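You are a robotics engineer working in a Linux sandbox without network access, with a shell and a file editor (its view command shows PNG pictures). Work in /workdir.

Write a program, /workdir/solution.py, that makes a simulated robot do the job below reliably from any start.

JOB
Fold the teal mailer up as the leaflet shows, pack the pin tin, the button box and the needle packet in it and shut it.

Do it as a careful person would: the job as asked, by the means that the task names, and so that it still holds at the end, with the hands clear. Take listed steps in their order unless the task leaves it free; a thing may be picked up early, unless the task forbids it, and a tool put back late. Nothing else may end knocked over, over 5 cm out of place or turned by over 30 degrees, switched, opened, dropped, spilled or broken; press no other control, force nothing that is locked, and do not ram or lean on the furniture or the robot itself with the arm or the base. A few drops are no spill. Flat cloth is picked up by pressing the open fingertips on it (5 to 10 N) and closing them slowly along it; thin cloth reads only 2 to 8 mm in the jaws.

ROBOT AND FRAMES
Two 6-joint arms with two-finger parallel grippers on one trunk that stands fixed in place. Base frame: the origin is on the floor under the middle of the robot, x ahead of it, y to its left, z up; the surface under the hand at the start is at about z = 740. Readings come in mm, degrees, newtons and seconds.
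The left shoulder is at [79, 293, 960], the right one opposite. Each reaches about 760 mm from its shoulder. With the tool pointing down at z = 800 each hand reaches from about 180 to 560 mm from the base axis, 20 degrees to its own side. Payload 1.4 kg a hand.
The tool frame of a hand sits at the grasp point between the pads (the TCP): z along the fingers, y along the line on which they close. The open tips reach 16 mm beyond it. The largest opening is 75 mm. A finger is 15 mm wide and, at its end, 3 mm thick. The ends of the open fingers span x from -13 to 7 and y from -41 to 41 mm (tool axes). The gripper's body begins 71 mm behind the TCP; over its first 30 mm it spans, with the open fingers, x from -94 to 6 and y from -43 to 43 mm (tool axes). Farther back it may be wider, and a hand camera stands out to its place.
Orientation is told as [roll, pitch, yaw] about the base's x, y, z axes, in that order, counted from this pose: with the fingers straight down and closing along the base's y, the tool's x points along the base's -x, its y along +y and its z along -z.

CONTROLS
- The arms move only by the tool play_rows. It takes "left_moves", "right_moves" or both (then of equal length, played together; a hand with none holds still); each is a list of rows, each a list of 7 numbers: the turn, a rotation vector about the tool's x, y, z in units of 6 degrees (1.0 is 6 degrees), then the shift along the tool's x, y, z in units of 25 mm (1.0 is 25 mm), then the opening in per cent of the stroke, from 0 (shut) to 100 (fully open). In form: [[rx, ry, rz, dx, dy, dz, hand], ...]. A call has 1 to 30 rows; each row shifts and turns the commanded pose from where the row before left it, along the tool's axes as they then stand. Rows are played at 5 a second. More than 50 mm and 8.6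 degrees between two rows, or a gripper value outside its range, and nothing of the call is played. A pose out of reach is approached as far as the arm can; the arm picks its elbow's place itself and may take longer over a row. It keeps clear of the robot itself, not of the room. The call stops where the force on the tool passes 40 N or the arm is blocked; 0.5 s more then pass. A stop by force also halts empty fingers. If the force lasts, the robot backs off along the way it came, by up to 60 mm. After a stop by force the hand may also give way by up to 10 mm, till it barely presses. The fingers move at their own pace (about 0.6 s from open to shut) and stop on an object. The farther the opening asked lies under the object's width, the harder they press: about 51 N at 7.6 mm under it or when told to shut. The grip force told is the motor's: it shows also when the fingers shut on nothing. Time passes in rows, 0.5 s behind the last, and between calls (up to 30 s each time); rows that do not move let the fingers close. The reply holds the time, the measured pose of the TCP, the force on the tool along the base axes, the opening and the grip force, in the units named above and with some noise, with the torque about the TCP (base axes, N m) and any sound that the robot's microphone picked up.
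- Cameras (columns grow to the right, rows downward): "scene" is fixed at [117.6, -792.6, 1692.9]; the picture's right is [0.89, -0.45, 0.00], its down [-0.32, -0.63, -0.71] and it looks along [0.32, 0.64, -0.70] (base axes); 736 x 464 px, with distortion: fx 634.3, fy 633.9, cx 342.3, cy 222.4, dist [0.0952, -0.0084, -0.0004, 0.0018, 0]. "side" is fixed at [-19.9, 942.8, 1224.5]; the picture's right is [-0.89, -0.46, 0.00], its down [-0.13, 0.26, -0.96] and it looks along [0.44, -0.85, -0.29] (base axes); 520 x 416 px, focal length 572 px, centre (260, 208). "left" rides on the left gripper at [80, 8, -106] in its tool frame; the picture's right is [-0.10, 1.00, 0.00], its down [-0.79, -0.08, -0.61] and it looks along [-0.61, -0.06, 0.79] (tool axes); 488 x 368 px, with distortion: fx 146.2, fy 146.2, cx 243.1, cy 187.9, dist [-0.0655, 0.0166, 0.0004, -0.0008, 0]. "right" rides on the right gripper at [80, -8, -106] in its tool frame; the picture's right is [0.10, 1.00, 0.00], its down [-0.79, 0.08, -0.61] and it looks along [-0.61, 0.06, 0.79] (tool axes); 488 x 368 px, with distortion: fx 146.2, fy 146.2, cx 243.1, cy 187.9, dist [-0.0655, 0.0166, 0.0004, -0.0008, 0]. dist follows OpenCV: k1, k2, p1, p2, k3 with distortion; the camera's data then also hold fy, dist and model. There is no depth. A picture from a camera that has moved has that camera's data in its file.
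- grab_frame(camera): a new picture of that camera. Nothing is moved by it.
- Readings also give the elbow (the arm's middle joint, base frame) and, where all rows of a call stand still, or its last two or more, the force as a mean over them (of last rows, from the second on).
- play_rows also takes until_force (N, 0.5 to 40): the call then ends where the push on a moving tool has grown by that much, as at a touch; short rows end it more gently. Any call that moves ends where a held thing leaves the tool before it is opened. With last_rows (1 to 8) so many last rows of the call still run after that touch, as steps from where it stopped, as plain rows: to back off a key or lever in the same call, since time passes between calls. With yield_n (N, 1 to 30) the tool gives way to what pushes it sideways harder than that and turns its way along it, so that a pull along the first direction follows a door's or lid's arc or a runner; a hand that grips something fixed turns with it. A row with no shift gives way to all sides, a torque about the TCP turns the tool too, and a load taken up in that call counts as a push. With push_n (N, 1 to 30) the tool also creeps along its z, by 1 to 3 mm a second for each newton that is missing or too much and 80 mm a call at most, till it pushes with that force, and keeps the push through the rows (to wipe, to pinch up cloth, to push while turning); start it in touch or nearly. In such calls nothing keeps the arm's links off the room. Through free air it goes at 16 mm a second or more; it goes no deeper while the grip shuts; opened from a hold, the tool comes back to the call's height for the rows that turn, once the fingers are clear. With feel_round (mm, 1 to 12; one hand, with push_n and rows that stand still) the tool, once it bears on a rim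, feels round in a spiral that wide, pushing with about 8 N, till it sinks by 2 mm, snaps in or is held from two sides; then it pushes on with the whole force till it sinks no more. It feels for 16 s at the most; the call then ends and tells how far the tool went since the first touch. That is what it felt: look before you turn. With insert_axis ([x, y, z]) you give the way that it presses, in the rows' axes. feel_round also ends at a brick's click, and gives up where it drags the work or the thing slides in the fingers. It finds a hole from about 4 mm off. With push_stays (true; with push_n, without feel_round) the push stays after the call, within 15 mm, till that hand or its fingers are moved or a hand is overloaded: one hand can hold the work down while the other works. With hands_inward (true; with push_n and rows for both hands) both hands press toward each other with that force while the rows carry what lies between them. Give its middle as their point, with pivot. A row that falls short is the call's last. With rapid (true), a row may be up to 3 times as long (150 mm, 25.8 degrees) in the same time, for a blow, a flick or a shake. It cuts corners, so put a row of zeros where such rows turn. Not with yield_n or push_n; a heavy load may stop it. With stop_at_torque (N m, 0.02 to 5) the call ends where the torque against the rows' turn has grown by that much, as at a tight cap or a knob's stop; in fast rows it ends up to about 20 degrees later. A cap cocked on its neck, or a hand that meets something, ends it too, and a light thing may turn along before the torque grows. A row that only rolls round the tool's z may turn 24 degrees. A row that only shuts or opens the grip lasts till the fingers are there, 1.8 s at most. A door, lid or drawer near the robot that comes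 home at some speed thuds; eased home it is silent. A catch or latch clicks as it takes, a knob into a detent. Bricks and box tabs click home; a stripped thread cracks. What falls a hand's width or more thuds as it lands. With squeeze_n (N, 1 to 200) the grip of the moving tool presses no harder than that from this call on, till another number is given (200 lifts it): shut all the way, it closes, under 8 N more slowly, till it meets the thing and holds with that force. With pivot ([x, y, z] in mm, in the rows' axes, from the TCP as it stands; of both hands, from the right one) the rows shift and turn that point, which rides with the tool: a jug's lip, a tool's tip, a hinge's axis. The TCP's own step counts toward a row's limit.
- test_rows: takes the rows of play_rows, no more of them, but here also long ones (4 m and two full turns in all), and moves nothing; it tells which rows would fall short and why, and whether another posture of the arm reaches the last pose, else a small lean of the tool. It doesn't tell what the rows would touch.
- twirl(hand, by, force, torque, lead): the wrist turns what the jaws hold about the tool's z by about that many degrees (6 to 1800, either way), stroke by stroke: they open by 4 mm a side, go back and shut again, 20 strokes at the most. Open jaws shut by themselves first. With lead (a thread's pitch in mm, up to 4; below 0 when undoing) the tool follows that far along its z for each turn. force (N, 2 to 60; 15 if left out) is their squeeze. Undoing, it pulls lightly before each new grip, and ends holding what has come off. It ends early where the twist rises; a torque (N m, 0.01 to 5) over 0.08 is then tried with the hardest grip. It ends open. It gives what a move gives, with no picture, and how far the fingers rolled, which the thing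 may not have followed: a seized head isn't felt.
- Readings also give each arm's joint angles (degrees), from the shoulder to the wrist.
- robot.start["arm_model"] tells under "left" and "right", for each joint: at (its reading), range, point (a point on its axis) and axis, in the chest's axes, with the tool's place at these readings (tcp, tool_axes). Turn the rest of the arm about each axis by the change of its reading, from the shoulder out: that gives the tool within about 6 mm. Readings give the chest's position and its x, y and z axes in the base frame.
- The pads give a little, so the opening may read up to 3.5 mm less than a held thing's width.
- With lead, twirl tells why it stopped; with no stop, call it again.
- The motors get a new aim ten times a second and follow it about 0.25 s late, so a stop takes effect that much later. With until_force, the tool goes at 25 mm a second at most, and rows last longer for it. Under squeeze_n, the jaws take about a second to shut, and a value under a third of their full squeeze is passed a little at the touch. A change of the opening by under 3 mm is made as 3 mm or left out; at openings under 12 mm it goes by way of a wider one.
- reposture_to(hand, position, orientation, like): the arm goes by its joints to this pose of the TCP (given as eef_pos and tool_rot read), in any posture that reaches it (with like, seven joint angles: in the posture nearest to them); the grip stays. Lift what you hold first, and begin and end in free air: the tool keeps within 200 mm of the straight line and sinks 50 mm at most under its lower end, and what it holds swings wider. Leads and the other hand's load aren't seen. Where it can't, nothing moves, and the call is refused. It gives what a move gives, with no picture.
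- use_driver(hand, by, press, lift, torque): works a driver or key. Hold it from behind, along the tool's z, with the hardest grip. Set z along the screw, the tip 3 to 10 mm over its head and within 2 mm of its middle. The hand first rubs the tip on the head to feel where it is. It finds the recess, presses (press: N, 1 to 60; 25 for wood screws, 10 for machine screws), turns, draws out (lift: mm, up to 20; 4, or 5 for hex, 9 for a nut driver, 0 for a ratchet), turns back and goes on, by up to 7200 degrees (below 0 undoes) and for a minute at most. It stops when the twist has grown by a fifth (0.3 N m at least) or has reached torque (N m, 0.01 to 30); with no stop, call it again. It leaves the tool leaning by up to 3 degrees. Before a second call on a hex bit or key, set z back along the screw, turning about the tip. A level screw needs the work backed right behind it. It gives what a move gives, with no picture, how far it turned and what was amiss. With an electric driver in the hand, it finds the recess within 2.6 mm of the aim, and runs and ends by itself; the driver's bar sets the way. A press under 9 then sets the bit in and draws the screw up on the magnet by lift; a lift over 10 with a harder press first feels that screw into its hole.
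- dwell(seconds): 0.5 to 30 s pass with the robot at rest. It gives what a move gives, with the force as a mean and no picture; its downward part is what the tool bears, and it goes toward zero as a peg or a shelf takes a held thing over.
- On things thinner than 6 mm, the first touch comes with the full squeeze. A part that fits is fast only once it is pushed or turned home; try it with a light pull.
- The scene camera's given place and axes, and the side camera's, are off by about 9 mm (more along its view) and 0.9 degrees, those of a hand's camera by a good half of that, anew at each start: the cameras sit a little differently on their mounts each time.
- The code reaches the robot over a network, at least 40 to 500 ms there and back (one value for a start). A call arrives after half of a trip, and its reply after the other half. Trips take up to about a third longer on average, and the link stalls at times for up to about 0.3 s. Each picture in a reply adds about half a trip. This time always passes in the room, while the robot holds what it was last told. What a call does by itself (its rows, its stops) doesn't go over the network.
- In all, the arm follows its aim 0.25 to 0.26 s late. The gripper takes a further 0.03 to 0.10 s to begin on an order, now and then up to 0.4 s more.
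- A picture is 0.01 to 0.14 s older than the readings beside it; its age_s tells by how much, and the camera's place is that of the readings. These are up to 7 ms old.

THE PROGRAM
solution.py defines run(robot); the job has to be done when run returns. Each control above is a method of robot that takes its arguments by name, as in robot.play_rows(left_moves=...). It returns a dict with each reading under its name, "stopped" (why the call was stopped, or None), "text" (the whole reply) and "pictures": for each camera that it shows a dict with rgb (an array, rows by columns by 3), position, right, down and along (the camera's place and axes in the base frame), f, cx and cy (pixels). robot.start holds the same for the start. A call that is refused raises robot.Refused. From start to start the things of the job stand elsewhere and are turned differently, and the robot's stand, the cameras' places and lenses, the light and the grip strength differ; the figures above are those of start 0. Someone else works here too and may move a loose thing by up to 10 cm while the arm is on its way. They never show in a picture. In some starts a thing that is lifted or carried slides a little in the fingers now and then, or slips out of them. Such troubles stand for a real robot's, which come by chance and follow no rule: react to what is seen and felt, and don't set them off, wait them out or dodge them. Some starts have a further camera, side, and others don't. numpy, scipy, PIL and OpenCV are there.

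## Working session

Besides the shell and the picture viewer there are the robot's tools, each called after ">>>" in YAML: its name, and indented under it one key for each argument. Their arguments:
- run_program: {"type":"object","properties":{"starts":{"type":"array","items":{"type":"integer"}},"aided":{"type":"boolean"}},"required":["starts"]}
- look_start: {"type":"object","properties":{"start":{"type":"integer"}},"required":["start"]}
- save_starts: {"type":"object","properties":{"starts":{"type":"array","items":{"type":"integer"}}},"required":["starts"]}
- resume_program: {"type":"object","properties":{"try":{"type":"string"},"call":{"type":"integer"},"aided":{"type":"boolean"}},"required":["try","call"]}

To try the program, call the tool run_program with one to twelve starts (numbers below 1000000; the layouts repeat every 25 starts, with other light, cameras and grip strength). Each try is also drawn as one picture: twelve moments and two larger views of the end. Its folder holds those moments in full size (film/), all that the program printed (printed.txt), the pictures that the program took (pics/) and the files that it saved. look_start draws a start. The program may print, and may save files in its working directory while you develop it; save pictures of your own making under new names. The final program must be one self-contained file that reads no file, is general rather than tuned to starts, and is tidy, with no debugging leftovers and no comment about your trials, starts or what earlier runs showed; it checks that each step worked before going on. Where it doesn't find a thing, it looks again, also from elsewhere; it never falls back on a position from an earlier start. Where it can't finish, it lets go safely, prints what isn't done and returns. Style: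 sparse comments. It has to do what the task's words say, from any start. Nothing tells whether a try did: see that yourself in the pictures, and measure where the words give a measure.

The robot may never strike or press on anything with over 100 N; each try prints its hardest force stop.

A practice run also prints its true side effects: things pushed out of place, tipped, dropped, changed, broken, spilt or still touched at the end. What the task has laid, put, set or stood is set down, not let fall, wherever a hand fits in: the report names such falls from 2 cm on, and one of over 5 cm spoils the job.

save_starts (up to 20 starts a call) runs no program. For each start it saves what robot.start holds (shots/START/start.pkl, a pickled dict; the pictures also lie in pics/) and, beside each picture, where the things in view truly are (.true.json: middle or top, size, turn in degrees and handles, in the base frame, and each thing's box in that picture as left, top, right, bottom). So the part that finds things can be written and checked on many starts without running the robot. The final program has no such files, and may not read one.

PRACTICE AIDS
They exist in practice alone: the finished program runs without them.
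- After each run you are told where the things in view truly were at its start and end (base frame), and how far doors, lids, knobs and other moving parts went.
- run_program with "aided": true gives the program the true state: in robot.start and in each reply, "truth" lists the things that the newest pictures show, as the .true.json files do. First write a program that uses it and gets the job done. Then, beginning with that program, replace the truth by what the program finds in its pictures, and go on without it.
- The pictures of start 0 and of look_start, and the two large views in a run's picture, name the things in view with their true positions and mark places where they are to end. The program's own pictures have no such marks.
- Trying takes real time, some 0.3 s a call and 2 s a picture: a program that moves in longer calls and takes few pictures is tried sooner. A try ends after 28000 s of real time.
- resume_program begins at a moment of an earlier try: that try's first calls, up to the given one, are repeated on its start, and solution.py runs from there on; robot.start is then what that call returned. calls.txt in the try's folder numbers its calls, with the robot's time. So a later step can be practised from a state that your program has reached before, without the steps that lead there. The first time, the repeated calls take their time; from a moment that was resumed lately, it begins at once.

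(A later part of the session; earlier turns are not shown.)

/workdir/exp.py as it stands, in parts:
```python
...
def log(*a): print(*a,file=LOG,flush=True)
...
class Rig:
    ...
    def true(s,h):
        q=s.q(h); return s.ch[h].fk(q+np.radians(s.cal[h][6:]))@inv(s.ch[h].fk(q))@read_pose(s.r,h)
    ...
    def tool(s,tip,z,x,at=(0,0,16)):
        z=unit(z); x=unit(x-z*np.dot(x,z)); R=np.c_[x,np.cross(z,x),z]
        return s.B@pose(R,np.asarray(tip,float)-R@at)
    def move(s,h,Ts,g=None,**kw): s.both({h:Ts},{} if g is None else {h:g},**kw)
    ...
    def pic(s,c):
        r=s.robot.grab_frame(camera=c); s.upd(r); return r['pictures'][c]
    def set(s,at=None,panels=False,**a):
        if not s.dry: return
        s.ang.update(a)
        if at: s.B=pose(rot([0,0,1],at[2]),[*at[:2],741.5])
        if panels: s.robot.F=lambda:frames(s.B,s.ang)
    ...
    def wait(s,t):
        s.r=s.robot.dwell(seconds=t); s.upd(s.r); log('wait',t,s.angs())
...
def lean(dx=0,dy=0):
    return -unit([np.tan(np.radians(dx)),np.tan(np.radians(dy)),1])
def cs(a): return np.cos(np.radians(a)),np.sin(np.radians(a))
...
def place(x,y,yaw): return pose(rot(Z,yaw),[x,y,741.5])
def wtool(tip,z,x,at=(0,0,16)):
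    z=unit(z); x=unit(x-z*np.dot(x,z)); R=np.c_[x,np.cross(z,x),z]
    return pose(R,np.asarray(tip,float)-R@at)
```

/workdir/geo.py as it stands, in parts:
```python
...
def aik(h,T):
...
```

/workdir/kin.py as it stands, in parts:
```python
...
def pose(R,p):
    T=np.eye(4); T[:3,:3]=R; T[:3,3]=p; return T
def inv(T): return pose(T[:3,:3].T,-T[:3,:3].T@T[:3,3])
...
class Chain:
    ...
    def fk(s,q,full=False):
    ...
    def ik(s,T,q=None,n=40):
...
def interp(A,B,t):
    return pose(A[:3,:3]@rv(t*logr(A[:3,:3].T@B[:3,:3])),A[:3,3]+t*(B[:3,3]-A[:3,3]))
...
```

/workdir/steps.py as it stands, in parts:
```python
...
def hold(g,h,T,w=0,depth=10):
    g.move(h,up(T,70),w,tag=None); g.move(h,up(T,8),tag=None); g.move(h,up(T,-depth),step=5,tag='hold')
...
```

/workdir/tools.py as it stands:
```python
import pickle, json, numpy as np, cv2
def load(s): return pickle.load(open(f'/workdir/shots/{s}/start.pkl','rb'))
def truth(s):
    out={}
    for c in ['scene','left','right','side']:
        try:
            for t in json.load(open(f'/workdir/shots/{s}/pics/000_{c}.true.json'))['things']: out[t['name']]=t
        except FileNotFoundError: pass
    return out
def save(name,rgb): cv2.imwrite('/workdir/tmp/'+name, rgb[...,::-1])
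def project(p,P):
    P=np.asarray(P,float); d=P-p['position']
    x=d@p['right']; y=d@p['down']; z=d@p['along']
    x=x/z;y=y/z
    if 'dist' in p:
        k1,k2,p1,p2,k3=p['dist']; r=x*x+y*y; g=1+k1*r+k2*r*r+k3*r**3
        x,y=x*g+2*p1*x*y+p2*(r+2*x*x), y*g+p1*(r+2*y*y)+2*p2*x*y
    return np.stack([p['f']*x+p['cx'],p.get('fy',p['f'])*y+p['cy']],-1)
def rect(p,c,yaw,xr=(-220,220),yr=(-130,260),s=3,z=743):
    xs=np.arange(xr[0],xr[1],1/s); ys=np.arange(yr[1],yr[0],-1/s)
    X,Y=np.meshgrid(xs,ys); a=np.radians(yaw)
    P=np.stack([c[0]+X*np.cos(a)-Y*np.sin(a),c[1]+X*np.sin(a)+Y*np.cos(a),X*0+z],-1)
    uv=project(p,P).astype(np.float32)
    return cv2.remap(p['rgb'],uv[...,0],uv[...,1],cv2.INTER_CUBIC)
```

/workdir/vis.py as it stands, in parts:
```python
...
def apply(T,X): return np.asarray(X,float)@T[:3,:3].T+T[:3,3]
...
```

>>> run_program:
  starts: [4,7,16]
  aided: true

```text
start 4: the program ran to its end; ended at 29 s after 12 calls; force stops 0; side effects: none; picture: runs/026_start4/film.png
truly, at the start (base frame, mm): teal mailer middle [412.0, -29.0, 741.0], turned -91.0 degrees; pin tin middle [649.0, 137.0, 748.0], turned -26.0 degrees; teal mailer inside top [416.0, -29.0, 743.0], turned -91.0 degrees; button box middle [692.0, 218.0, 748.0], turned 62.0 degrees; needle packet middle [518.0, 223.0, 748.0], turned -57.0 degrees; teal mailer front wall middle [338.0, -27.0, 741.0], turned to 0.0 degrees (shut 90.0, open 0.0); teal mailer right front ear middle [337.0, -122.0, 741.0], turned to -0.0 degrees (shut 90.0, open 0.0); teal mailer left inner wall middle [416.0, 138.0, 741.0], turned to -0.0 degrees (shut 90.0, open 0.0); teal mailer left wall top middle [415.0, 108.0, 741.0], turned to -0.0 degrees (shut 90.0, open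 0.0); teal mailer left front ear middle [342.0, 68.0, 741.0], turned to -0.0 degrees (shut 90.0, open 0.0); teal mailer left outer wall middle [415.0, 77.0, 741.0], turned to -0.0 degrees (shut 90.0, open 0.0); teal mailer right outer wall middle [409.0, -135.0, 741.0], turned to -0.0 degrees (shut 90.0, open 0.0); teal mailer right wall top middle [408.0, -166.0, 741.0], turned to -0.0 degrees (shut 90.0, open 0.0); teal mailer right inner wall middle [407.0, -196.0, 741.0], turned to -0.0 degrees (shut 90.0, open 0.0); teal mailer left back ear middle [487.0, 64.0, 741.0], turned to 0.0 degrees (shut 90.0, open 0.0); teal mailer back wall middle [486.0, -31.0, 741.0], turned to -0.0 degrees (shut 90.0, open 0.0)
truly, at the end (base frame, mm): teal mailer middle [378.0, -38.0, 742.0], turned -156.0 degrees; pin tin middle [649.0, 137.0, 748.0], turned -26.0 degrees; teal mailer inside top [380.0, -41.0, 743.0], turned -156.0 degrees; button box middle [692.0, 218.0, 748.0], turned 62.0 degrees; needle packet middle [518.0, 223.0, 748.0], turned -57.0 degrees; teal mailer right back ear middle [321.0, -142.0, 742.0], turned to 0.2 degrees (shut 90.0, open 0.0); teal mailer left front ear middle [435.0, 67.0, 742.0], turned to 0.1 degrees (shut 90.0, open 0.0); teal mailer right lid wing middle [358.0, -207.0, 742.0], turned to 0.1 degrees (shut 90.0, open 0.0); teal mailer back wall middle [408.0, -105.0, 742.0], turned to -0.1 degrees (shut 90.0, open 0.0); teal mailer left outer wall middle [475.0, 6.0, 742.0], turned to 0.0 degrees (shut 90.0, open 0.0); teal mailer lid middle [438.0, -171.0, 742.0], turned to 0.1 degrees (shut 90.0, open 0.0); teal mailer front wall middle [348.0, 30.0, 742.0], turned to 0.1 degrees (shut 90.0, open 0.0); teal mailer left wall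 top middle [503.0, 18.0, 742.0], turned to 0.0 degrees (shut 90.0, open 0.0); teal mailer left inner wall middle [530.0, 30.0, 742.0], turned to 0.0 degrees (shut 90.0, open 0.0); teal mailer right outer wall middle [281.0, -81.0, 741.0], turned to -0.1 degrees (shut 90.0, open 0.0); teal mailer left back ear middle [494.0, -65.0, 742.0], turned to 0.1 degrees (shut 90.0, open 0.0)
truly, parts that move: teal mailer front wall turns from 90 (shut) to 0 (open) degrees: 0 at the start, 0 to 0.1 on the way, 0.1 at the end; teal mailer right front ear turns from 90 (shut) to 0 (open) degrees: -0 at the start, -0 to 0.1 on the way, 0.1 at the end; teal mailer left inner wall turns from 90 (shut) to 0 (open) degrees: -0 at the start, -0 to -0 on the way, 0 at the end; teal mailer left wall top turns from 90 (shut) to 0 (open) degrees: -0 at the start, -0 to -0 on the way, 0 at the end; teal mailer left front ear turns from 90 (shut) to 0 (open) degrees: -0 at the start, -0 to 0.1 on the way, 0.1 at the end; teal mailer left outer wall turns from 90 (shut) to 0 (open) degrees: -0 at the start, -0 to 0.1 on the way, 0 at the end; teal mailer right outer wall turns from 90 (shut) to 0 (open) degrees: -0 at the start, -0.1 to -0 on the way, -0.1 at the end; teal mailer right wall top turns from 90 (shut) to 0 (open) degrees: -0 at the start, -0 to -0 on the way, 0 at the end

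start 7: the program ran to its end; ended at 28 s after 12 calls; force stops 0; side effects: none; picture: runs/026_start7/film.png
truly, at the start (base frame, mm): teal mailer middle [447.0, -123.0, 741.0], turned -91.0 degrees; pin tin middle [559.0, 164.0, 748.0], turned 76.0 degrees; teal mailer inside top [451.0, -123.0, 743.0], turned -91.0 degrees; button box middle [554.0, 65.0, 748.0], turned 162.0 degrees; needle packet middle [635.0, 152.0, 748.0], turned -76.0 degrees; teal mailer front wall middle [373.0, -121.0, 741.0], turned to 0.0 degrees (shut 90.0, open 0.0); teal mailer left inner wall middle [451.0, 44.0, 741.0], turned to -0.0 degrees (shut 90.0, open 0.0); teal mailer left front ear middle [377.0, -27.0, 741.0], turned to -0.0 degrees (shut 90.0, open 0.0); teal mailer left wall top middle [450.0, 14.0, 741.0], turned to -0.0 degrees (shut 90.0, open 0.0); teal mailer right front ear middle [372.0, -216.0, 741.0], turned to -0.0 degrees (shut 90.0, open 0.0); teal mailer left outer wall middle [449.0, -17.0, 741.0], turned to -0.0 degrees (shut 90.0, open 0.0); teal mailer right outer wall middle [444.0, -229.0, 741.0], turned to -0.0 degrees (shut 90.0, open 0.0); teal mailer right wall top middle [444.0, -260.0, 741.0], turned to -0.0 degrees (shut 90.0, open 0.0); teal mailer left back ear middle [521.0, -30.0, 741.0], turned to 0.0 degrees (shut 90.0, open 0.0); teal mailer right inner wall middle [443.0, -290.0, 741.0], turned to -0.0 degrees (shut 90.0, open 0.0); teal mailer back wall middle [521.0, -125.0, 741.0], turned to -0.0 degrees (shut 90.0, open 0.0)
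truly, at the end (base frame, mm): teal mailer middle [387.0, -117.0, 742.0], turned -158.0 degrees; pin tin middle [559.0, 164.0, 748.0], turned 76.0 degrees; teal mailer inside top [389.0, -120.0, 743.0], turned -158.0 degrees; button box middle [554.0, 65.0, 748.0], turned 162.0 degrees; needle packet middle [635.0, 152.0, 748.0], turned -76.0 degrees; teal mailer right back ear middle [326.0, -219.0, 742.0], turned to 0.3 degrees (shut 90.0, open 0.0); teal mailer left front ear middle [448.0, -14.0, 742.0], turned to 0.1 degrees (shut 90.0, open 0.0); teal mailer back wall middle [415.0, -185.0, 741.0], turned to 0.0 degrees (shut 90.0, open 0.0); teal mailer right lid wing middle [362.0, -285.0, 742.0], turned to 0.2 degrees (shut 90.0, open 0.0); teal mailer front wall middle [359.0, -48.0, 742.0], turned to 0.0 degrees (shut 90.0, open 0.0); teal mailer left outer wall middle [485.0, -77.0, 742.0], turned to 0.1 degrees (shut 90.0, open 0.0); teal mailer lid middle [442.0, -252.0, 742.0], turned to 0.1 degrees (shut 90.0, open 0.0); teal mailer left wall top middle [514.0, -65.0, 742.0], turned to 0.0 degrees (shut 90.0, open 0.0); teal mailer right outer wall middle [289.0, -157.0, 742.0], turned to 0.0 degrees (shut 90.0, open 0.0); teal mailer right wall top middle [260.0, -168.0, 742.0], turned to 0.0 degrees (shut 90.0, open 0.0); teal mailer left inner wall middle [542.0, -54.0, 742.0], turned to -0.0 degrees (shut 90.0, open 0.0)
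truly, parts that move: teal mailer front wall turns from 90 (shut) to 0 (open) degrees: 0 at the start, 0 to 0.1 on the way, 0 at the end; teal mailer left inner wall turns from 90 (shut) to 0 (open) degrees: -0 at the start, -0 to -0 on the way, -0 at the end; teal mailer left front ear turns from 90 (shut) to 0 (open) degrees: -0 at the start, -0 to 0.1 on the way, 0.1 at the end; teal mailer left wall top turns from 90 (shut) to 0 (open) degrees: -0 at the start, -0 to -0 on the way, 0 at the end; teal mailer right front ear turns from 90 (shut) to 0 (open) degrees: -0 at the start, -0 to 0.1 on the way, 0.1 at the end; teal mailer left outer wall turns from 90 (shut) to 0 (open) degrees: -0 at the start, -0 to 0.1 on the way, 0.1 at the end; teal mailer right outer wall turns from 90 (shut) to 0 (open) degrees: -0 at the start, -0 to -0 on the way, 0 at the end; teal mailer right wall top turns from 90 (shut) to 0 (open) degrees: -0 at the start, -0 to -0 on the way, 0 at the end

start 16: the program ran to its end; ended at 70 s after 36 calls; force stops 0; side effects: parcel is still touched; picture: runs/026_start16/film.png
truly, at the start (base frame, mm): teal mailer middle [381.0, -85.0, 741.0], turned -96.0 degrees; pin tin middle [453.0, 193.0, 748.0], turned 127.0 degrees; teal mailer inside top [385.0, -85.0, 743.0], turned -96.0 degrees; button box middle [558.0, 167.0, 748.0], turned -42.0 degrees; needle packet middle [563.0, 77.0, 748.0], turned 71.0 degrees; teal mailer front wall middle [308.0, -77.0, 741.0], turned to -0.0 degrees (shut 90.0, open 0.0); teal mailer left front ear middle [319.0, 17.0, 741.0], turned to -0.0 degrees (shut 90.0, open 0.0); teal mailer right front ear middle [299.0, -172.0, 741.0], turned to -0.0 degrees (shut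 90.0, open 0.0); teal mailer left outer wall middle [392.0, 21.0, 741.0], turned to -0.0 degrees (shut 90.0, open 0.0); teal mailer right outer wall middle [370.0, -190.0, 741.0], turned to -0.0 degrees (shut 90.0, open 0.0); teal mailer back wall middle [455.0, -92.0, 741.0], turned to -0.0 degrees (shut 90.0, open 0.0); teal mailer left wall top middle [395.0, 52.0, 741.0], turned to -0.0 degrees (shut 90.0, open 0.0); teal mailer right wall top middle [367.0, -221.0, 741.0], turned to -0.0 degrees (shut 90.0, open 0.0); teal mailer left back ear middle [463.0, 2.0, 741.0], turned to 0.0 degrees (shut 90.0, open 0.0); teal mailer right back ear middle [444.0, -186.0, 741.0], turned to 0.0 degrees (shut 90.0, open 0.0); teal mailer left inner wall middle [398.0, 81.0, 741.0], turned to -0.0 degrees (shut 90.0, open 0.0)
truly, at the end (base frame, mm): teal mailer middle [385.0, -89.0, 742.0], turned -164.0 degrees; pin tin middle [453.0, 193.0, 748.0], turned 127.0 degrees; teal mailer inside top [386.0, -93.0, 743.0], turned -164.0 degrees; button box middle [558.0, 167.0, 748.0], turned -42.0 degrees; needle packet middle [563.0, 77.0, 748.0], turned 71.0 degrees; teal mailer front wall middle [364.0, -18.0, 742.0], turned to 0.8 degrees (shut 90.0, open 0.0); teal mailer tuck flap middle [444.0, -295.0, 742.0], turned to 1.2 degrees (shut 90.0, open 0.0); teal mailer right front ear middle [273.0, -45.0, 742.0], turned to 0.1 degrees (shut 90.0, open 0.0); teal mailer left front ear middle [456.0, 7.0, 742.0], turned to 0.1 degrees (shut 90.0, open 0.0); teal mailer right outer wall middle [283.0, -118.0, 742.0], turned to 0.1 degrees (shut 90.0, open 0.0); teal mailer left outer wall middle [486.0, -60.0, 742.0], turned to 0.0 degrees (shut 90.0, open 0.0); ribbon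 reel middle [458.0, -445.0, 778.0], turned 0.0 degrees; teal mailer back wall middle [405.0, -160.0, 742.0], turned to -0.1 degrees (shut 90.0, open 0.0); teal mailer lid middle [425.0, -230.0, 742.0], turned to -0.0 degrees (shut 90.0, open 0.0); ribbon reel middle [404.0, -445.0, 778.0], turned 0.0 degrees; ribbon reel middle [512.0, -445.0, 778.0], turned 0.0 degrees
truly, parts that move: teal mailer front wall turns from 90 (shut) to 0 (open) degrees: -0 at the start, -0 to 0.8 on the way, 0.8 at the end; teal mailer left front ear turns from 90 (shut) to 0 (open) degrees: -0 at the start, -0 to 0.1 on the way, 0.1 at the end; teal mailer right front ear turns from 90 (shut) to 0 (open) degrees: -0 at the start, -0 to 0.1 on the way, 0.1 at the end; teal mailer left outer wall turns from 90 (shut) to 0 (open) degrees: -0 at the start, -0 to -0 on the way, 0 at the end; teal mailer right outer wall turns from 90 (shut) to 0 (open) degrees: -0 at the start, -0 to 0.2 on the way, 0.1 at the end; teal mailer back wall turns from 90 (shut) to 0 (open) degrees: -0 at the start, -0.2 to 4 on the way, -0.1 at the end; teal mailer left wall top turns from 90 (shut) to 0 (open) degrees: -0 at the start, -0 to -0 on the way, 0 at the end; teal mailer right wall top turns from 90 (shut) to 0 (open) degrees: -0 at the start, -0 to -0 on the way, -0 at the end
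```

```bash
cd /workdir; ./lg 3 24
```

```text
== 026_start16 36 69.8 s play
press l -60,-47,-4 d 1,-2,4 F -1,-0,7 r 60,87,-4 d 1,-1,5 F 0,-2,11 381,-85,-96,0
drag l -82,-5,-4 d 6,-6,4 F 2,-4,5 r 92,42,-4 d -16,9,6 F -2,2,6 379,-87,-147,0
dragged l -82,-6,101 d 2,0,-3 F -0,-0,-1 r 91,43,101 d 0,0,-0 F -0,-1,-1 379,-87,-148,0
press l -25,-67,-5 d 1,-0,4 F -1,-4,9 r 25,107,-4 d 2,-0,5 F 6,-0,20 
drag l -46,-57,-5 d 13,-5,5 F 4,-4,5 r 55,92,-4 d -18,6,7 F -2,2,3 384,-87,-162,0
dragged l -45,-58,102 d 1,0,-1 F -2,2,-1 r 51,94,102 d 1,2,-0 F -0,1,-0 383,-87,-164,0
hold l 0,-35,-8 d 1,-1,9 F 3,-7,22 
land r 1,247,-6 d 2,1,3 F -0,-0,2 384,-88,-164,0
pre r -0,234,-2 d 1,6,-1 F -2,2,-1 
arc r 0,225,24 d 1,12,-2 F 1,4,-1 back=4 lid=4 tuck=1 
off r 0,247,48 d 2,2,-2 F -0,0,-1 back=-0 lid=0 
land r 0,248,-6 d 1,3,2 F 2,-1,3 
pre r -0,234,-2 d 0,6,-1 F -2,1,-0 
arc r 0,225,24 d -0,13,-2 F 2,5,-1 back=4 lid=4 
off r 0,247,48 d 0,2,-2 F -0,-0,-1 back=-0 lid=0 
land r -0,247,-6 d 1,2,2 F -1,0,3 384,-89,-164,0
pre r 0,234,-2 d 0,6,-1 F -0,1,-1 
arc r 1,224,24 d 0,12,-1 F -2,5,-1 back=4 lid=4 385,-89,-164,0
off r 0,247,48 d 2,2,-1 F -2,-0,-2 front=1 back=-0 lid=-0 
== 026_start4 12 28.6 s play
press l -63,-44,-6 d -1,-1,4 F -1,-0,5 r 63,84,-6 d -0,-1,5 F 2,-5,10 412,-29,-91,0
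drag l -84,7,-6 d 2,-3,3 F 1,-3,3 r 92,43,-6 d -17,6,8 F -3,2,4 389,-37,-146,0
dragged l -88,7,102 d 2,0,-3 F 0,0,-0 r 88,46,102 d 0,1,1 F 0,0,-1 386,-38,-147,0
press l -26,-66,-4 d 0,-0,3 F -0,-3,5 r 26,106,-5 d 0,-0,5 F 6,-2,16 
drag l -66,-39,-4 d 6,-2,2 F 2,-2,2 r 53,96,-5 d -21,4,7 F -3,2,5 382,-37,-155,0
dragged l -70,-39,102 d 1,1,-2 F 1,-2,-0 r 47,97,102 d 0,1,-1 F -1,1,-3 378,-38,-156,0
== 026_start7 12 28.2 s play
press l -63,-44,-4 d -0,-0,3 F -2,-2,5 r 63,84,-5 d 0,-1,6 F 1,-1,10 447,-123,-91,0
drag l -77,-16,-4 d 1,-2,3 F 1,-5,3 r 100,17,-5 d -20,13,8 F -2,3,6 404,-123,-145,0
dragged l -82,-15,102 d 2,-2,-1 F 0,-1,0 r 94,21,101 d -0,1,-0 F -0,1,-1 398,-124,-146,0
press l -26,-66,-4 d -1,1,3 F 0,-1,4 r 26,106,-5 d 1,-0,6 F 3,-1,16 
drag l -58,-55,-4 d 5,0,3 F 2,-2,1 r 57,83,-5 d -18,8,8 F -3,2,4 389,-117,-157,0
dragged l -59,-55,101 d -0,2,-2 F -0,-1,-1 r 54,85,101 d 0,2,-1 F 0,0,-2 387,-117,-158,0
```

```bash
cd /workdir; cat > tmp/stiff.py <<'E'
import sys,glob; sys.path.insert(0,'/workdir')
from tools import *
from vis import *
np.set_printoptions(precision=2,suppress=True,linewidth=200)
for d in sorted(glob.glob('/workdir/runs/*/dump.pkl'))[-int(sys.argv[1]):]:
    st=load(int(d.split('start')[1].split('/')[0]))
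    for h in('left','right'):
        ch=Chain(st,h); A=[];B=[]
        for e in pickle.load(open(d,'rb')):
            C,q,F,Tq,R,tag,rest=e[h]
            if not rest: continue
            q=np.radians(np.array(q)[J]); T,ax,pt,_=ch.fk(q,True)
            qc,_=ch.ik(T@inv(R)@C,q)
            tau=(np.cross(ax,T[:3,3]-pt)/1000)@F+ax@Tq
            A.append(np.degrees(q-qc));B.append(tau)
        A=np.array(A);B=np.array(B)
        k=[np.polyfit(A[:,i],B[:,i],1) for i in range(6)]
        print(d[14:25],h[0],'Nm/deg',np.array(k)[:,0],'off',np.array(k)[:,1],'res',np.array([np.std(B[:,i]-np.polyval(k[i],A[:,i])) for i in range(6)]),'sd dq',A.std(0))
E
python3 tmp/stiff.py 3
```

```text
026_start16 l Nm/deg [0.79 5.7  3.83 0.39 0.2  0.11] off [-0.16 -1.35  0.38 -0.26 -0.09  0.05] res [0.26 1.06 0.67 0.28 0.13 0.06] sd dq [0.09 0.63 0.31 1.01 0.45 0.18]
026_start16 r Nm/deg [0.64 2.13 1.12 0.23 0.2  0.07] off [ 0.02  0.03 -0.42  0.02 -0.05  0.01] res [0.27 1.12 0.64 0.27 0.11 0.04] sd dq [0.13 0.35 0.35 0.98 0.33 0.2 ]
026_start4/ l Nm/deg [-0.29  1.47  0.86  0.37  0.08  0.04] off [ 0.04 -0.09 -0.18  0.07 -0.05 -0.01] res [0.25 0.43 0.33 0.3  0.09 0.04] sd dq [0.08 0.33 0.24 0.51 0.42 0.33]
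026_start4/ r Nm/deg [-0.57  4.79  2.37  0.3   0.39  0.03] off [-0.02  0.56 -0.7   0.18 -0.2   0.  ] res [0.36 0.9  0.84 0.2  0.13 0.03] sd dq [0.07 0.29 0.23 1.67 0.39 0.19]
026_start7/ l Nm/deg [1.48 0.43 0.56 0.24 0.13 0.09] off [-0.   -0.32  0.1   0.11 -0.04  0.01] res [0.35 0.68 0.56 0.56 0.18 0.05] sd dq [0.04 0.38 0.51 0.54 0.45 0.2 ]
026_start7/ r Nm/deg [0.98 4.38 2.78 0.21 0.31 0.17] off [ 0.02  0.49 -0.5  -0.04 -0.14  0.03] res [0.41 0.94 0.8  0.34 0.09 0.03] sd dq [0.09 0.34 0.32 1.74 0.57 0.24]
```

```bash
cd /workdir
cat >> steps.py <<'E'
def tipb(g,h): return apply(inv(g.B)@g.true(h),[0,0,16])
def chain_end(Ls,angs):
    a=np.radians(np.cumsum(angs)); return np.array([np.cos(a)@Ls,np.sin(a)@Ls]),a[-1]
class Plane:
    def __init__(s,g,hinge,n,xdir): s.g=g; s.o=np.array(hinge,float); s.n=np.array(n,float); s.x=xdir
    def __call__(s,u,z,ln,at=(0,0,16)):
        c,sn=cs(ln); return s.g.tool(s.o+s.n*u+Z*z,-Z*c-s.n*sn,s.x,at)
    def uz(s,h): p=tipb(s.g,h)-s.o; return np.array([p@s.n,p[2]])
def raise_edge(g,h,W,Ls,path,pre):
    L=sum(Ls)+3
    g.move(h,W(L+6,40,0),0,tag=None); g.move(h,W(L+6,6,0),0,tag=None); g.move(h,W(L+6,-5.5,0),0,step=4,tag='land')
    g.move(h,[W(L-pre,-4.5,0),W(L-pre,-1,0)],0,step=2.5,rest=0,tag='pre')
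    Ts=[]
    for angs,ln in path:
        (u,z),a=chain_end(Ls,angs); Ts.append(W(u+3-pre*np.cos(a),z-1.5-pre*np.sin(a),ln))
    g.move(h,Ts,0,step=14,rest=0,tag='arc')
def on_wall(b,r=44): c,s=cs(b); return r*c+4*s,r*s-4*c
def push_wall(g,h,W,arc,b,ln,wait=8):
    g.move(h,[W(*on_wall(a),l) for a,l in arc],0,step=10,tag='push')
    want=np.array(on_wall(b)); aim=want.copy(); c,s=cs(b); n=np.array([-s,c])
    for k in range(4):
        g.move(h,W(*aim,ln),0,step=6,tag='over')
        e=(want-W.uz(h))@n
        if e<1 or g.dry: break
        aim+=n*e
    g.wait(wait)
E
cat > solution.py <<'E'
import sys; sys.path.insert(0,'/workdir')
from steps import *
@guarded
def run(robot):
    g=Rig(robot,START); g.set(at=(385,-85,-160))
    g.move('right',g.tool([0,200,110],D,X),0,tag=None); g.pic('right')
    hold(g,'left',g.tool([0,-35,1.5],lean(0,-25),-Y),depth=9); g.pic('right')
    W=Plane(g,[0,46.5,0],Y,X); Ls=[55,89.8,48.7]
    raise_edge(g,'right',W,Ls,[(np.array([.48,.39,.13])*t,l) for t,l in((8,8),(18,22),(30,35),(45,45),(60,48),(80,48))],10)
    g.move('right',[W(75,120,48),W(55,70,48)],step=12,tag='slide'); g.pic('right')
    push_wall(g,'right',W,[(55,48),(75,48),(95,45),(115,42),(130,40)],147,38)
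    g.move('right',[W(*on_wall(120),42),W(*on_wall(90),52),W(110,50,60)],step=10,tag='off'); g.wait(1)
    g.pic('right')
E
sed -i 's/^@guarded/START=16\n@guarded/' solution.py; python3 dry.py 16
```

```text
line 39 arc [right ik -11 j4]
line 11 slide [right ik -3 j4]
line 45 over [arms 12 finger/finger]
line 13 off [right ik -13 j4]
```

```bash
cd /workdir; cat > tmp/t.py <<'E'
import sys; sys.path.insert(0,'/workdir')
from geo import *
from exp import *
for cx,cy in((385,-85),(400,-160),(345,-60),(400,0),(345,20)):
  for yaw in(-150,-165,-180,-195):
    B=place(cx,cy,yaw); out=[]
    for sd in(0,10,20,30):
        m=99
        for u,z,ln in((200,0,0),(190,30,20),(165,90,45),(100,160,48),(55,70,48),(0,44,45),(-35,27,38),(110,50,60)):
            c,s=cs(ln); T=B@wtool([0,46.5+u,z],-Z*c-Y*s,X,(0,0,0))@pose(rot(Y,-sd),[0,0,0])@pose(np.eye(3),[0,0,-16])
            m=min(m,aik('right',T)[1].min())
        out.append(int(m))
    print(cx,cy,yaw,out)
E
cd tmp; python3 t.py
```

```text
385 -85 -150 [-51, -22, 6, 24]
385 -85 -165 [-1, 16, 26, 23]
385 -85 -180 [21, 27, 26, 27]
385 -85 -195 [28, 28, 22, 11]
400 -160 -150 [-82, -56, -27, 1]
400 -160 -165 [-28, -2, 15, 24]
400 -160 -180 [6, 21, 26, 23]
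400 -160 -195 [25, 28, 26, 20]
345 -60 -150 [-19, 2, 20, 24]
345 -60 -165 [9, 25, 26, 24]
345 -60 -180 [29, 27, 26, 18]
345 -60 -195 [28, 22, 11, 1]
400 0 -150 [-57, -20, 19, 23]
400 0 -165 [8, 27, 26, 28]
400 0 -180 [28, 28, 31, 30]
400 0 -195 [30, 28, 18, 7]
345 20 -150 [-8, 14, 26, 24]
345 20 -165 [22, 27, 27, 29]
345 20 -180 [28, 29, 26, 16]
345 20 -195 [25, 14, 5, -16]
```

```bash
cd /workdir; python3 - <<'E'
s=open('steps.py').read()
s=s.replace("def __init__(s,g,hinge,n,xdir): s.g=g;","def __init__(s,g,hinge,n,xdir,side=0): s.side=side; s.g=g;")
s=s.replace("return s.g.tool(s.o+s.n*u+Z*z,-Z*c-s.n*sn,s.x,at)","return s.g.tool(s.o+s.n*u+Z*z,-Z*c-s.n*sn,s.x,(0,0,0))@pose(rot(Y,-s.side*min(1,ln/45)),[0,0,0])@pose(np.eye(3),-np.array(at))")
open('steps.py','w').write(s)
E
sed -i 's/W=Plane(g,\[0,46.5,0\],Y,X)/W=Plane(g,[0,46.5,0],Y,X,20)/' solution.py; python3 dry.py 16; cat runs/026_start16/calls.txt | head -14
```

```text
line 45 over [arms 9 finger/finger]
1 6.7 s play_rows
2 8.4 s play_rows
3 10.2 s play_rows
4 15.2 s play_rows
5 16.8 s play_rows
6 18.8 s play_rows
7 20.7 s play_rows
8 22.4 s play_rows
9 24.2 s play_rows
10 27.2 s play_rows
11 28.9 s play_rows
12 30.9 s play_rows
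13 33.2 s play_rows
14 33.5 s grab_frame
```

>>> resume_program:
  try: "runs/026_start16"
  call: 12
  aided: true

```text
start 16: the program ran to its end; ended at 57 s after 14 calls; force stops 1, the hardest at 40 N; side effects: parcel is still touched; parcel lid is still touched; picture: runs/027_start16/film.png
truly, at the start (base frame, mm): teal mailer middle [381.0, -85.0, 741.0], turned -96.0 degrees; pin tin middle [453.0, 193.0, 748.0], turned 127.0 degrees; teal mailer inside top [385.0, -85.0, 743.0], turned -96.0 degrees; button box middle [558.0, 167.0, 748.0], turned -42.0 degrees; needle packet middle [563.0, 77.0, 748.0], turned 71.0 degrees; teal mailer front wall middle [308.0, -77.0, 741.0], turned to -0.0 degrees (shut 90.0, open 0.0); teal mailer left front ear middle [319.0, 17.0, 741.0], turned to -0.0 degrees (shut 90.0, open 0.0); teal mailer right front ear middle [299.0, -172.0, 741.0], turned to -0.0 degrees (shut 90.0, open 0.0); teal mailer left outer wall middle [392.0, 21.0, 741.0], turned to -0.0 degrees (shut 90.0, open 0.0); teal mailer right outer wall middle [370.0, -190.0, 741.0], turned to -0.0 degrees (shut 90.0, open 0.0); teal mailer back wall middle [455.0, -92.0, 741.0], turned to -0.0 degrees (shut 90.0, open 0.0); teal mailer left wall top middle [395.0, 52.0, 741.0], turned to -0.0 degrees (shut 90.0, open 0.0); teal mailer right wall top middle [367.0, -221.0, 741.0], turned to -0.0 degrees (shut 90.0, open 0.0); teal mailer left back ear middle [463.0, 2.0, 741.0], turned to 0.0 degrees (shut 90.0, open 0.0); teal mailer right back ear middle [444.0, -186.0, 741.0], turned to 0.0 degrees (shut 90.0, open 0.0); teal mailer left inner wall middle [398.0, 81.0, 741.0], turned to -0.0 degrees (shut 90.0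, open 0.0)
truly, at the end (base frame, mm): teal mailer middle [380.0, -66.0, 741.0], turned -161.0 degrees; pin tin middle [453.0, 193.0, 748.0], turned 127.0 degrees; teal mailer inside top [381.0, -70.0, 743.0], turned -161.0 degrees; button box middle [558.0, 167.0, 748.0], turned -42.0 degrees; needle packet middle [563.0, 77.0, 748.0], turned 71.0 degrees; teal mailer lid middle [412.0, -160.0, 795.0], turned to 83.7 degrees (shut 90.0, open 0.0); teal mailer front wall middle [356.0, 4.0, 742.0], turned to 1.1 degrees (shut 90.0, open 0.0); teal mailer back wall middle [404.0, -136.0, 746.0], turned to 8.5 degrees (shut 90.0, open 0.0); teal mailer tuck flap middle [411.0, -157.0, 863.0], turned to -0.2 degrees (shut 90.0, open 0.0); teal mailer right lid wing middle [330.0, -188.0, 794.0], turned to 0.2 degrees (shut 90.0, open 0.0); teal mailer left lid wing middle [494.0, -132.0, 794.0], turned to 0.1 degrees (shut 90.0, open 0.0); teal mailer left front ear middle [446.0, 33.0, 742.0], turned to 0.4 degrees (shut 90.0, open 0.0); teal mailer right front ear middle [266.0, -28.0, 742.0], turned to 0.1 degrees (shut 90.0, open 0.0); teal mailer left outer wall middle [480.0, -32.0, 742.0], turned to 0.2 degrees (shut 90.0, open 0.0); teal mailer right back ear middle [313.0, -165.0, 745.0], turned to 0.4 degrees (shut 90.0, open 0.0); teal mailer left back ear middle [493.0, -103.0, 745.0], turned to 0.2 degrees (shut 90.0, open 0.0)
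truly, parts that move: teal mailer front wall turns from 90 (shut) to 0 (open) degrees: -0 at the start, -0 to 9.6 on the way, 1.1 at the end; teal mailer left front ear turns from 90 (shut) to 0 (open) degrees: -0 at the start, -0 to 0.4 on the way, 0.4 at the end; teal mailer right front ear turns from 90 (shut) to 0 (open) degrees: -0 at the start, -0 to 0.1 on the way, 0.1 at the end; teal mailer left outer wall turns from 90 (shut) to 0 (open) degrees: -0 at the start, -0 to 1.5 on the way, 0.2 at the end; teal mailer right outer wall turns from 90 (shut) to 0 (open) degrees: -0 at the start, -0 to 0.2 on the way, 0.1 at the end; teal mailer back wall turns from 90 (shut) to 0 (open) degrees: -0 at the start, -0.1 to 26.1 on the way, 8.5 at the end; teal mailer left wall top turns from 90 (shut) to 0 (open) degrees: -0 at the start, -0 to -0 on the way, 0 at the end; teal mailer right wall top turns from 90 (shut) to 0 (open) degrees: -0 at the start, -0 to -0 on the way, -0 at the end
```

```bash
cd /workdir; ./lg 1 30
```

```text
== 027_start16 26 57.3 s play
hold l 0,-35,-7 d -1,-1,9 F 2,-7,18 383,-87,-164,0
land r 0,249,-6 d -1,-3,3 F 0,-1,1 
pre r 1,232,-1 d -1,7,-1 F -2,5,-1 384,-88,-164,0
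arc r -1,132,155 d -1,2,-4 F -2,3,-0 front=10 back=26 lid=32 outerL=2 tuck=5 383,-87,-164,9
slide r 1,100,70 d -1,-1,2 F -1,1,1 front=1 back=16 lid=74 tuck=1 384,-88,-164,0
 STOP stopped in row 10 (left hand): the force on the tool passed its limit at 40 N (the readings are from after the stop); the commanded pose is now the measured one[]
push r 4,43,36 d -8,58,-6 F 2,2,2 back=8 lid=84 outerL=0 tuck=-0 380,-66,-161,0
```

```bash
cd /workdir
cat >> steps.py <<'E'
def on_lid(W,b,lam,s=76,dz=0):
    (u,z),_=chain_end([55,s],[b,lam-b]); return W(u,z+dz,90-lam)
def grip_lid(g,h,W):
    b=g.ang.get('back',12); lam=b+g.ang.get('lid',15)
    def P(s):
        (u,z),_=chain_end([55,76],[b,lam-b]); e=max(lam,32); c,sn=cs(e); return W(u+c*s,z+sn*s,90-e)
    g.move(h,P(85),55,tag=None); g.move(h,P(0),step=12,tag='around'); g.move(h,P(0),0,rest=4,tag='grip')
    return b,lam
def fold_back(g,h,W,b0,lam0,b,lam=60):
    g.move(h,[on_lid(W,x,np.interp(x,[b0,70],[max(lam0,32),lam]),dz=-1) for x in np.linspace(b0+10,135,9)],step=10,tag='fold')
    aim=b
    for k in range(4):
        g.move(h,on_lid(W,b,lam,76-(aim-b)*np.radians(55)),step=5,tag='over')
        c,s=cs(lam); H=W.uz(h)-76*np.array([c,s]); got=180-np.degrees(np.arcsin(H[1]/55)); log('  got',round(got,1),H)
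        if b-got<1 or g.dry: break
        aim+=b-got
    g.wait(8)
E
cat > solution.py <<'E'
import sys; sys.path.insert(0,'/workdir')
from steps import *
START=16
@guarded
def run(robot):
    g=Rig(robot,START); g.set(at=(385,-85,-160))
    g.move('right',g.tool([0,200,110],D,X),0,tag=None); g.pic('right')
    hold(g,'left',g.tool([0,-25,1.5],lean(0,-28),-Y),depth=8); g.pic('right')
    W=Plane(g,[0,46.5,0],Y,X,20); Ls=[55,89.8,48.7]
    raise_edge(g,'right',W,Ls,[(np.array([.48,.39,.13])*t,l) for t,l in((8,8),(18,22),(30,35),(45,45),(60,48),(75,48))],8)
    g.move('right',[W(150,125,48),W(195,85,52),W(225,75,55)],step=14,tag='off'); g.pic('right'); g.wait(1)
    b,lam=grip_lid(g,'right',W)
    fold_back(g,'right',W,b,lam,147)
    g.move('right',[on_lid(W,x,l) for x,l in((130,58),(110,50),(88,38))],step=10,tag='back')
    g.move('right',g.aim['right'],50,rest=3,tag='open'); g.wait(2); g.pic('right')
E
python3 dry.py 16
```

```text
line 11 off [right ik -5 j4]
line 56 None [right ik -2 j4]
line 56 around [right ik 5 j4]
line 62 over [arms 11 finger/finger]
```

```bash
cd /workdir; sed -i 's/Y,X,20)/Y,X,28)/' solution.py; python3 dry.py 16
```

```text
line 62 over [arms 11 finger/finger]
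```

>>> resume_program:
  try: "runs/026_start16"
  call: 12
  aided: true

```text
start 16: the program ran to its end; ended at 87 s after 25 calls; force stops 0; side effects: parcel is still touched; picture: runs/028_start16/film.png
truly, at the start (base frame, mm): teal mailer middle [381.0, -85.0, 741.0], turned -96.0 degrees; pin tin middle [453.0, 193.0, 748.0], turned 127.0 degrees; teal mailer inside top [385.0, -85.0, 743.0], turned -96.0 degrees; button box middle [558.0, 167.0, 748.0], turned -42.0 degrees; needle packet middle [563.0, 77.0, 748.0], turned 71.0 degrees; teal mailer front wall middle [308.0, -77.0, 741.0], turned to -0.0 degrees (shut 90.0, open 0.0); teal mailer left front ear middle [319.0, 17.0, 741.0], turned to -0.0 degrees (shut 90.0, open 0.0); teal mailer right front ear middle [299.0, -172.0, 741.0], turned to -0.0 degrees (shut 90.0, open 0.0); teal mailer left outer wall middle [392.0, 21.0, 741.0], turned to -0.0 degrees (shut 90.0, open 0.0); teal mailer right outer wall middle [370.0, -190.0, 741.0], turned to -0.0 degrees (shut 90.0, open 0.0); teal mailer back wall middle [455.0, -92.0, 741.0], turned to -0.0 degrees (shut 90.0, open 0.0); teal mailer left wall top middle [395.0, 52.0, 741.0], turned to -0.0 degrees (shut 90.0, open 0.0); teal mailer right wall top middle [367.0, -221.0, 741.0], turned to -0.0 degrees (shut 90.0, open 0.0); teal mailer left back ear middle [463.0, 2.0, 741.0], turned to 0.0 degrees (shut 90.0, open 0.0); teal mailer right back ear middle [444.0, -186.0, 741.0], turned to 0.0 degrees (shut 90.0, open 0.0); teal mailer left inner wall middle [398.0, 81.0, 741.0], turned to -0.0 degrees (shut 90.0, open 0.0)
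truly, at the end (base frame, mm): teal mailer middle [385.0, -90.0, 741.0], turned -164.0 degrees; pin tin middle [453.0, 193.0, 748.0], turned 127.0 degrees; teal mailer inside top [386.0, -94.0, 743.0], turned -164.0 degrees; button box middle [558.0, 167.0, 748.0], turned -42.0 degrees; needle packet middle [563.0, 77.0, 748.0], turned 71.0 degrees; teal mailer front wall middle [365.0, -19.0, 742.0], turned to 1.3 degrees (shut 90.0, open 0.0); teal mailer lid middle [423.0, -229.0, 760.0], turned to 13.9 degrees (shut 90.0, open 0.0); teal mailer left front ear middle [457.0, 5.0, 742.0], turned to 0.1 degrees (shut 90.0, open 0.0); teal mailer right front ear middle [274.0, -46.0, 742.0], turned to 0.1 degrees (shut 90.0, open 0.0); teal mailer back wall middle [405.0, -161.0, 744.0], turned to 4.6 degrees (shut 90.0, open 0.0); teal mailer left outer wall middle [487.0, -61.0, 742.0], turned to 0.1 degrees (shut 90.0, open 0.0); teal mailer tuck flap middle [441.0, -291.0, 782.0], turned to 0.8 degrees (shut 90.0, open 0.0); teal mailer right outer wall middle [283.0, -118.0, 742.0], turned to 0.1 degrees (shut 90.0, open 0.0); teal mailer right lid wing middle [340.0, -252.0, 760.0], turned to 0.2 degrees (shut 90.0, open 0.0); teal mailer left lid wing middle [507.0, -205.0, 760.0], turned to 0.1 degrees (shut 90.0, open 0.0); teal mailer left wall top middle [517.0, -53.0, 742.0], turned to 0.0 degrees (shut 90.0, open 0.0)
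truly, parts that move: teal mailer front wall turns from 90 (shut) to 0 (open) degrees: -0 at the start, -0 to 1.3 on the way, 1.3 at the end; teal mailer left front ear turns from 90 (shut) to 0 (open) degrees: -0 at the start, -0 to 0.1 on the way, 0.1 at the end; teal mailer right front ear turns from 90 (shut) to 0 (open) degrees: -0 at the start, -0 to 0.1 on the way, 0.1 at the end; teal mailer left outer wall turns from 90 (shut) to 0 (open) degrees: -0 at the start, -0 to 0.2 on the way, 0.1 at the end; teal mailer right outer wall turns from 90 (shut) to 0 (open) degrees: -0 at the start, -0 to 0.1 on the way, 0.1 at the end; teal mailer back wall turns from 90 (shut) to 0 (open) degrees: -0 at the start, -0 to 24.9 on the way, 4.6 at the end; teal mailer left wall top turns from 90 (shut) to 0 (open) degrees: -0 at the start, -0 to -0 on the way, 0 at the end; teal mailer right wall top turns from 90 (shut) to 0 (open) degrees: -0 at the start, -0 to -0 on the way, -0 at the end
```

```bash
cd /workdir; ./lg 1 30
```

```text
== 028_start16 37 86.8 s grab
hold l 0,-25,-7 d -0,-2,9 F 2,-7,18 383,-87,-164,0
land r -0,249,-6 d 0,-4,2 F 2,-1,3 384,-88,-164,0
pre r 0,235,-1 d -1,4,-0 F -2,4,-1 
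arc r 0,142,152 d -2,1,-3 F -3,2,-1 back=25 lid=42 tuck=8 
off r -0,272,75 d 1,-1,0 F 0,-2,1 front=1 back=5 tuck=1 
wait 1 
around r 0,153,60 d 1,-2,1 F -1,1,-1 w41.6/0 lid=14 384,-89,-164,0
grip r 0,153,60 d 1,-2,0 F 0,-0,0 
fold r 0,46,104 d 2,-2,2 F 0,-0,1 
over r 0,38,96 d 2,-3,2 F 1,1,-1 
 got 144.6 [-48.8 31.8]
over r 0,37,94 d 2,-2,2 F -0,0,0 
 got 147.2 [-49.5 29.8]
wait 8 
back r 1,108,102 d 0,-0,1 F 0,-1,-0 385,-90,-164,0
open r 1,108,102 d -0,-0,-0 F -1,1,-0 w38.0/0 
wait 2 
```

```bash
cd /workdir
sed -i 's/e=max(lam,32)/e=max(lam,27)/; s/g.move(h,P(85),55,tag=None)/g.move(h,P(85),66,tag=None)/; s/\[max(lam0,32),lam\]/[max(lam0,27),lam]/' steps.py
sed -i "s/tag='off'); g.pic('right'); g.wait(1)/tag='off'); g.pic('scene'); g.wait(1)/; s/g.wait(2); g.pic('right')/g.wait(2)/" solution.py; python3 dry.py 16
```

```text
line 62 over [arms 11 finger/finger]
```

>>> resume_program:
  try: "runs/026_start16"
  call: 12
  aided: true

```text
start 16: the program ran to its end; ended at 87 s after 24 calls; force stops 0; side effects: parcel is still touched; picture: runs/029_start16/film.png
truly, at the start (base frame, mm): teal mailer middle [381.0, -85.0, 741.0], turned -96.0 degrees; pin tin middle [453.0, 193.0, 748.0], turned 127.0 degrees; teal mailer inside top [385.0, -85.0, 743.0], turned -96.0 degrees; button box middle [558.0, 167.0, 748.0], turned -42.0 degrees; needle packet middle [563.0, 77.0, 748.0], turned 71.0 degrees; teal mailer front wall middle [308.0, -77.0, 741.0], turned to -0.0 degrees (shut 90.0, open 0.0); teal mailer left front ear middle [319.0, 17.0, 741.0], turned to -0.0 degrees (shut 90.0, open 0.0); teal mailer right front ear middle [299.0, -172.0, 741.0], turned to -0.0 degrees (shut 90.0, open 0.0); teal mailer left outer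 wall middle [392.0, 21.0, 741.0], turned to -0.0 degrees (shut 90.0, open 0.0); teal mailer right outer wall middle [370.0, -190.0, 741.0], turned to -0.0 degrees (shut 90.0, open 0.0); teal mailer back wall middle [455.0, -92.0, 741.0], turned to -0.0 degrees (shut 90.0, open 0.0); teal mailer left wall top middle [395.0, 52.0, 741.0], turned to -0.0 degrees (shut 90.0, open 0.0); teal mailer right wall top middle [367.0, -221.0, 741.0], turned to -0.0 degrees (shut 90.0, open 0.0); teal mailer left back ear middle [463.0, 2.0, 741.0], turned to 0.0 degrees (shut 90.0, open 0.0); teal mailer right back ear middle [444.0, -186.0, 741.0], turned to 0.0 degrees (shut 90.0, open 0.0); teal mailer left inner wall middle [398.0, 81.0, 741.0], turned to -0.0 degrees (shut 90.0, open 0.0)
truly, at the end (base frame, mm): teal mailer middle [385.0, -90.0, 741.0], turned -164.0 degrees; pin tin middle [453.0, 193.0, 748.0], turned 127.0 degrees; teal mailer inside top [386.0, -93.0, 743.0], turned -164.0 degrees; button box middle [558.0, 167.0, 748.0], turned -42.0 degrees; needle packet middle [563.0, 77.0, 748.0], turned 71.0 degrees; teal mailer front wall middle [365.0, -19.0, 742.0], turned to 1.3 degrees (shut 90.0, open 0.0); teal mailer lid middle [423.0, -228.0, 761.0], turned to 14.6 degrees (shut 90.0, open 0.0); teal mailer left front ear middle [456.0, 6.0, 742.0], turned to 0.1 degrees (shut 90.0, open 0.0); teal mailer right front ear middle [274.0, -45.0, 742.0], turned to 0.1 degrees (shut 90.0, open 0.0); teal mailer back wall middle [405.0, -161.0, 744.0], turned to 4.5 degrees (shut 90.0, open 0.0); teal mailer left outer wall middle [487.0, -61.0, 742.0], turned to 0.1 degrees (shut 90.0, open 0.0); teal mailer tuck flap middle [441.0, -290.0, 783.0], turned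 to 0.8 degrees (shut 90.0, open 0.0); teal mailer right outer wall middle [283.0, -118.0, 742.0], turned to 0.1 degrees (shut 90.0, open 0.0); teal mailer right lid wing middle [340.0, -251.0, 761.0], turned to 0.2 degrees (shut 90.0, open 0.0); teal mailer left lid wing middle [507.0, -204.0, 761.0], turned to 0.1 degrees (shut 90.0, open 0.0); teal mailer left wall top middle [516.0, -53.0, 742.0], turned to 0.0 degrees (shut 90.0, open 0.0)
truly, parts that move: teal mailer front wall turns from 90 (shut) to 0 (open) degrees: -0 at the start, -0 to 1.4 on the way, 1.3 at the end; teal mailer left front ear turns from 90 (shut) to 0 (open) degrees: -0 at the start, -0 to 0.1 on the way, 0.1 at the end; teal mailer right front ear turns from 90 (shut) to 0 (open) degrees: -0 at the start, -0 to 0.1 on the way, 0.1 at the end; teal mailer left outer wall turns from 90 (shut) to 0 (open) degrees: -0 at the start, -0 to 0.1 on the way, 0.1 at the end; teal mailer right outer wall turns from 90 (shut) to 0 (open) degrees: -0 at the start, -0 to 0.1 on the way, 0.1 at the end; teal mailer back wall turns from 90 (shut) to 0 (open) degrees: -0 at the start, -0 to 24.4 on the way, 4.5 at the end; teal mailer left wall top turns from 90 (shut) to 0 (open) degrees: -0 at the start, -0 to -0 on the way, 0 at the end; teal mailer right wall top turns from 90 (shut) to 0 (open) degrees: -0 at the start, -0 to -0 on the way, -0 at the end
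```

```bash
cd /workdir; ./lg 1 30 | tail -n +6
```

```text
off r -0,272,75 d 1,-1,0 F -1,0,1 front=1 back=4 tuck=1 
wait 1 
around r 0,152,61 d 0,-2,2 F -0,0,-0 w49.1/0 lid=15 
grip r -0,151,61 d 0,-2,1 F 0,1,1 384,-89,-164,0
fold r 0,46,104 d 2,-2,2 F -1,0,1 
over r 0,38,96 d 2,-2,2 F 0,1,1 
 got 145.0 [-48.1 31.6]
over r 0,37,94 d 1,-2,2 F 0,1,0 
 got 147.2 [-48.8 29.8]
wait 8 
back r 0,108,102 d -0,0,1 F 2,-1,1 
open r 1,108,102 d 1,-0,0 F -1,1,0 w38.0/0 385,-89,-164,0
wait 2 
```

```bash
cd /workdir; sed -i "s/b=g.ang.get('back',12); lam=b+g.ang.get('lid',15)/b=5; lam=19/" steps.py; sed -i "s/g.pic('scene'); g.wait(1)//" solution.py; python3 dry.py 16
```

```text
line 62 over [arms 11 finger/finger]
```

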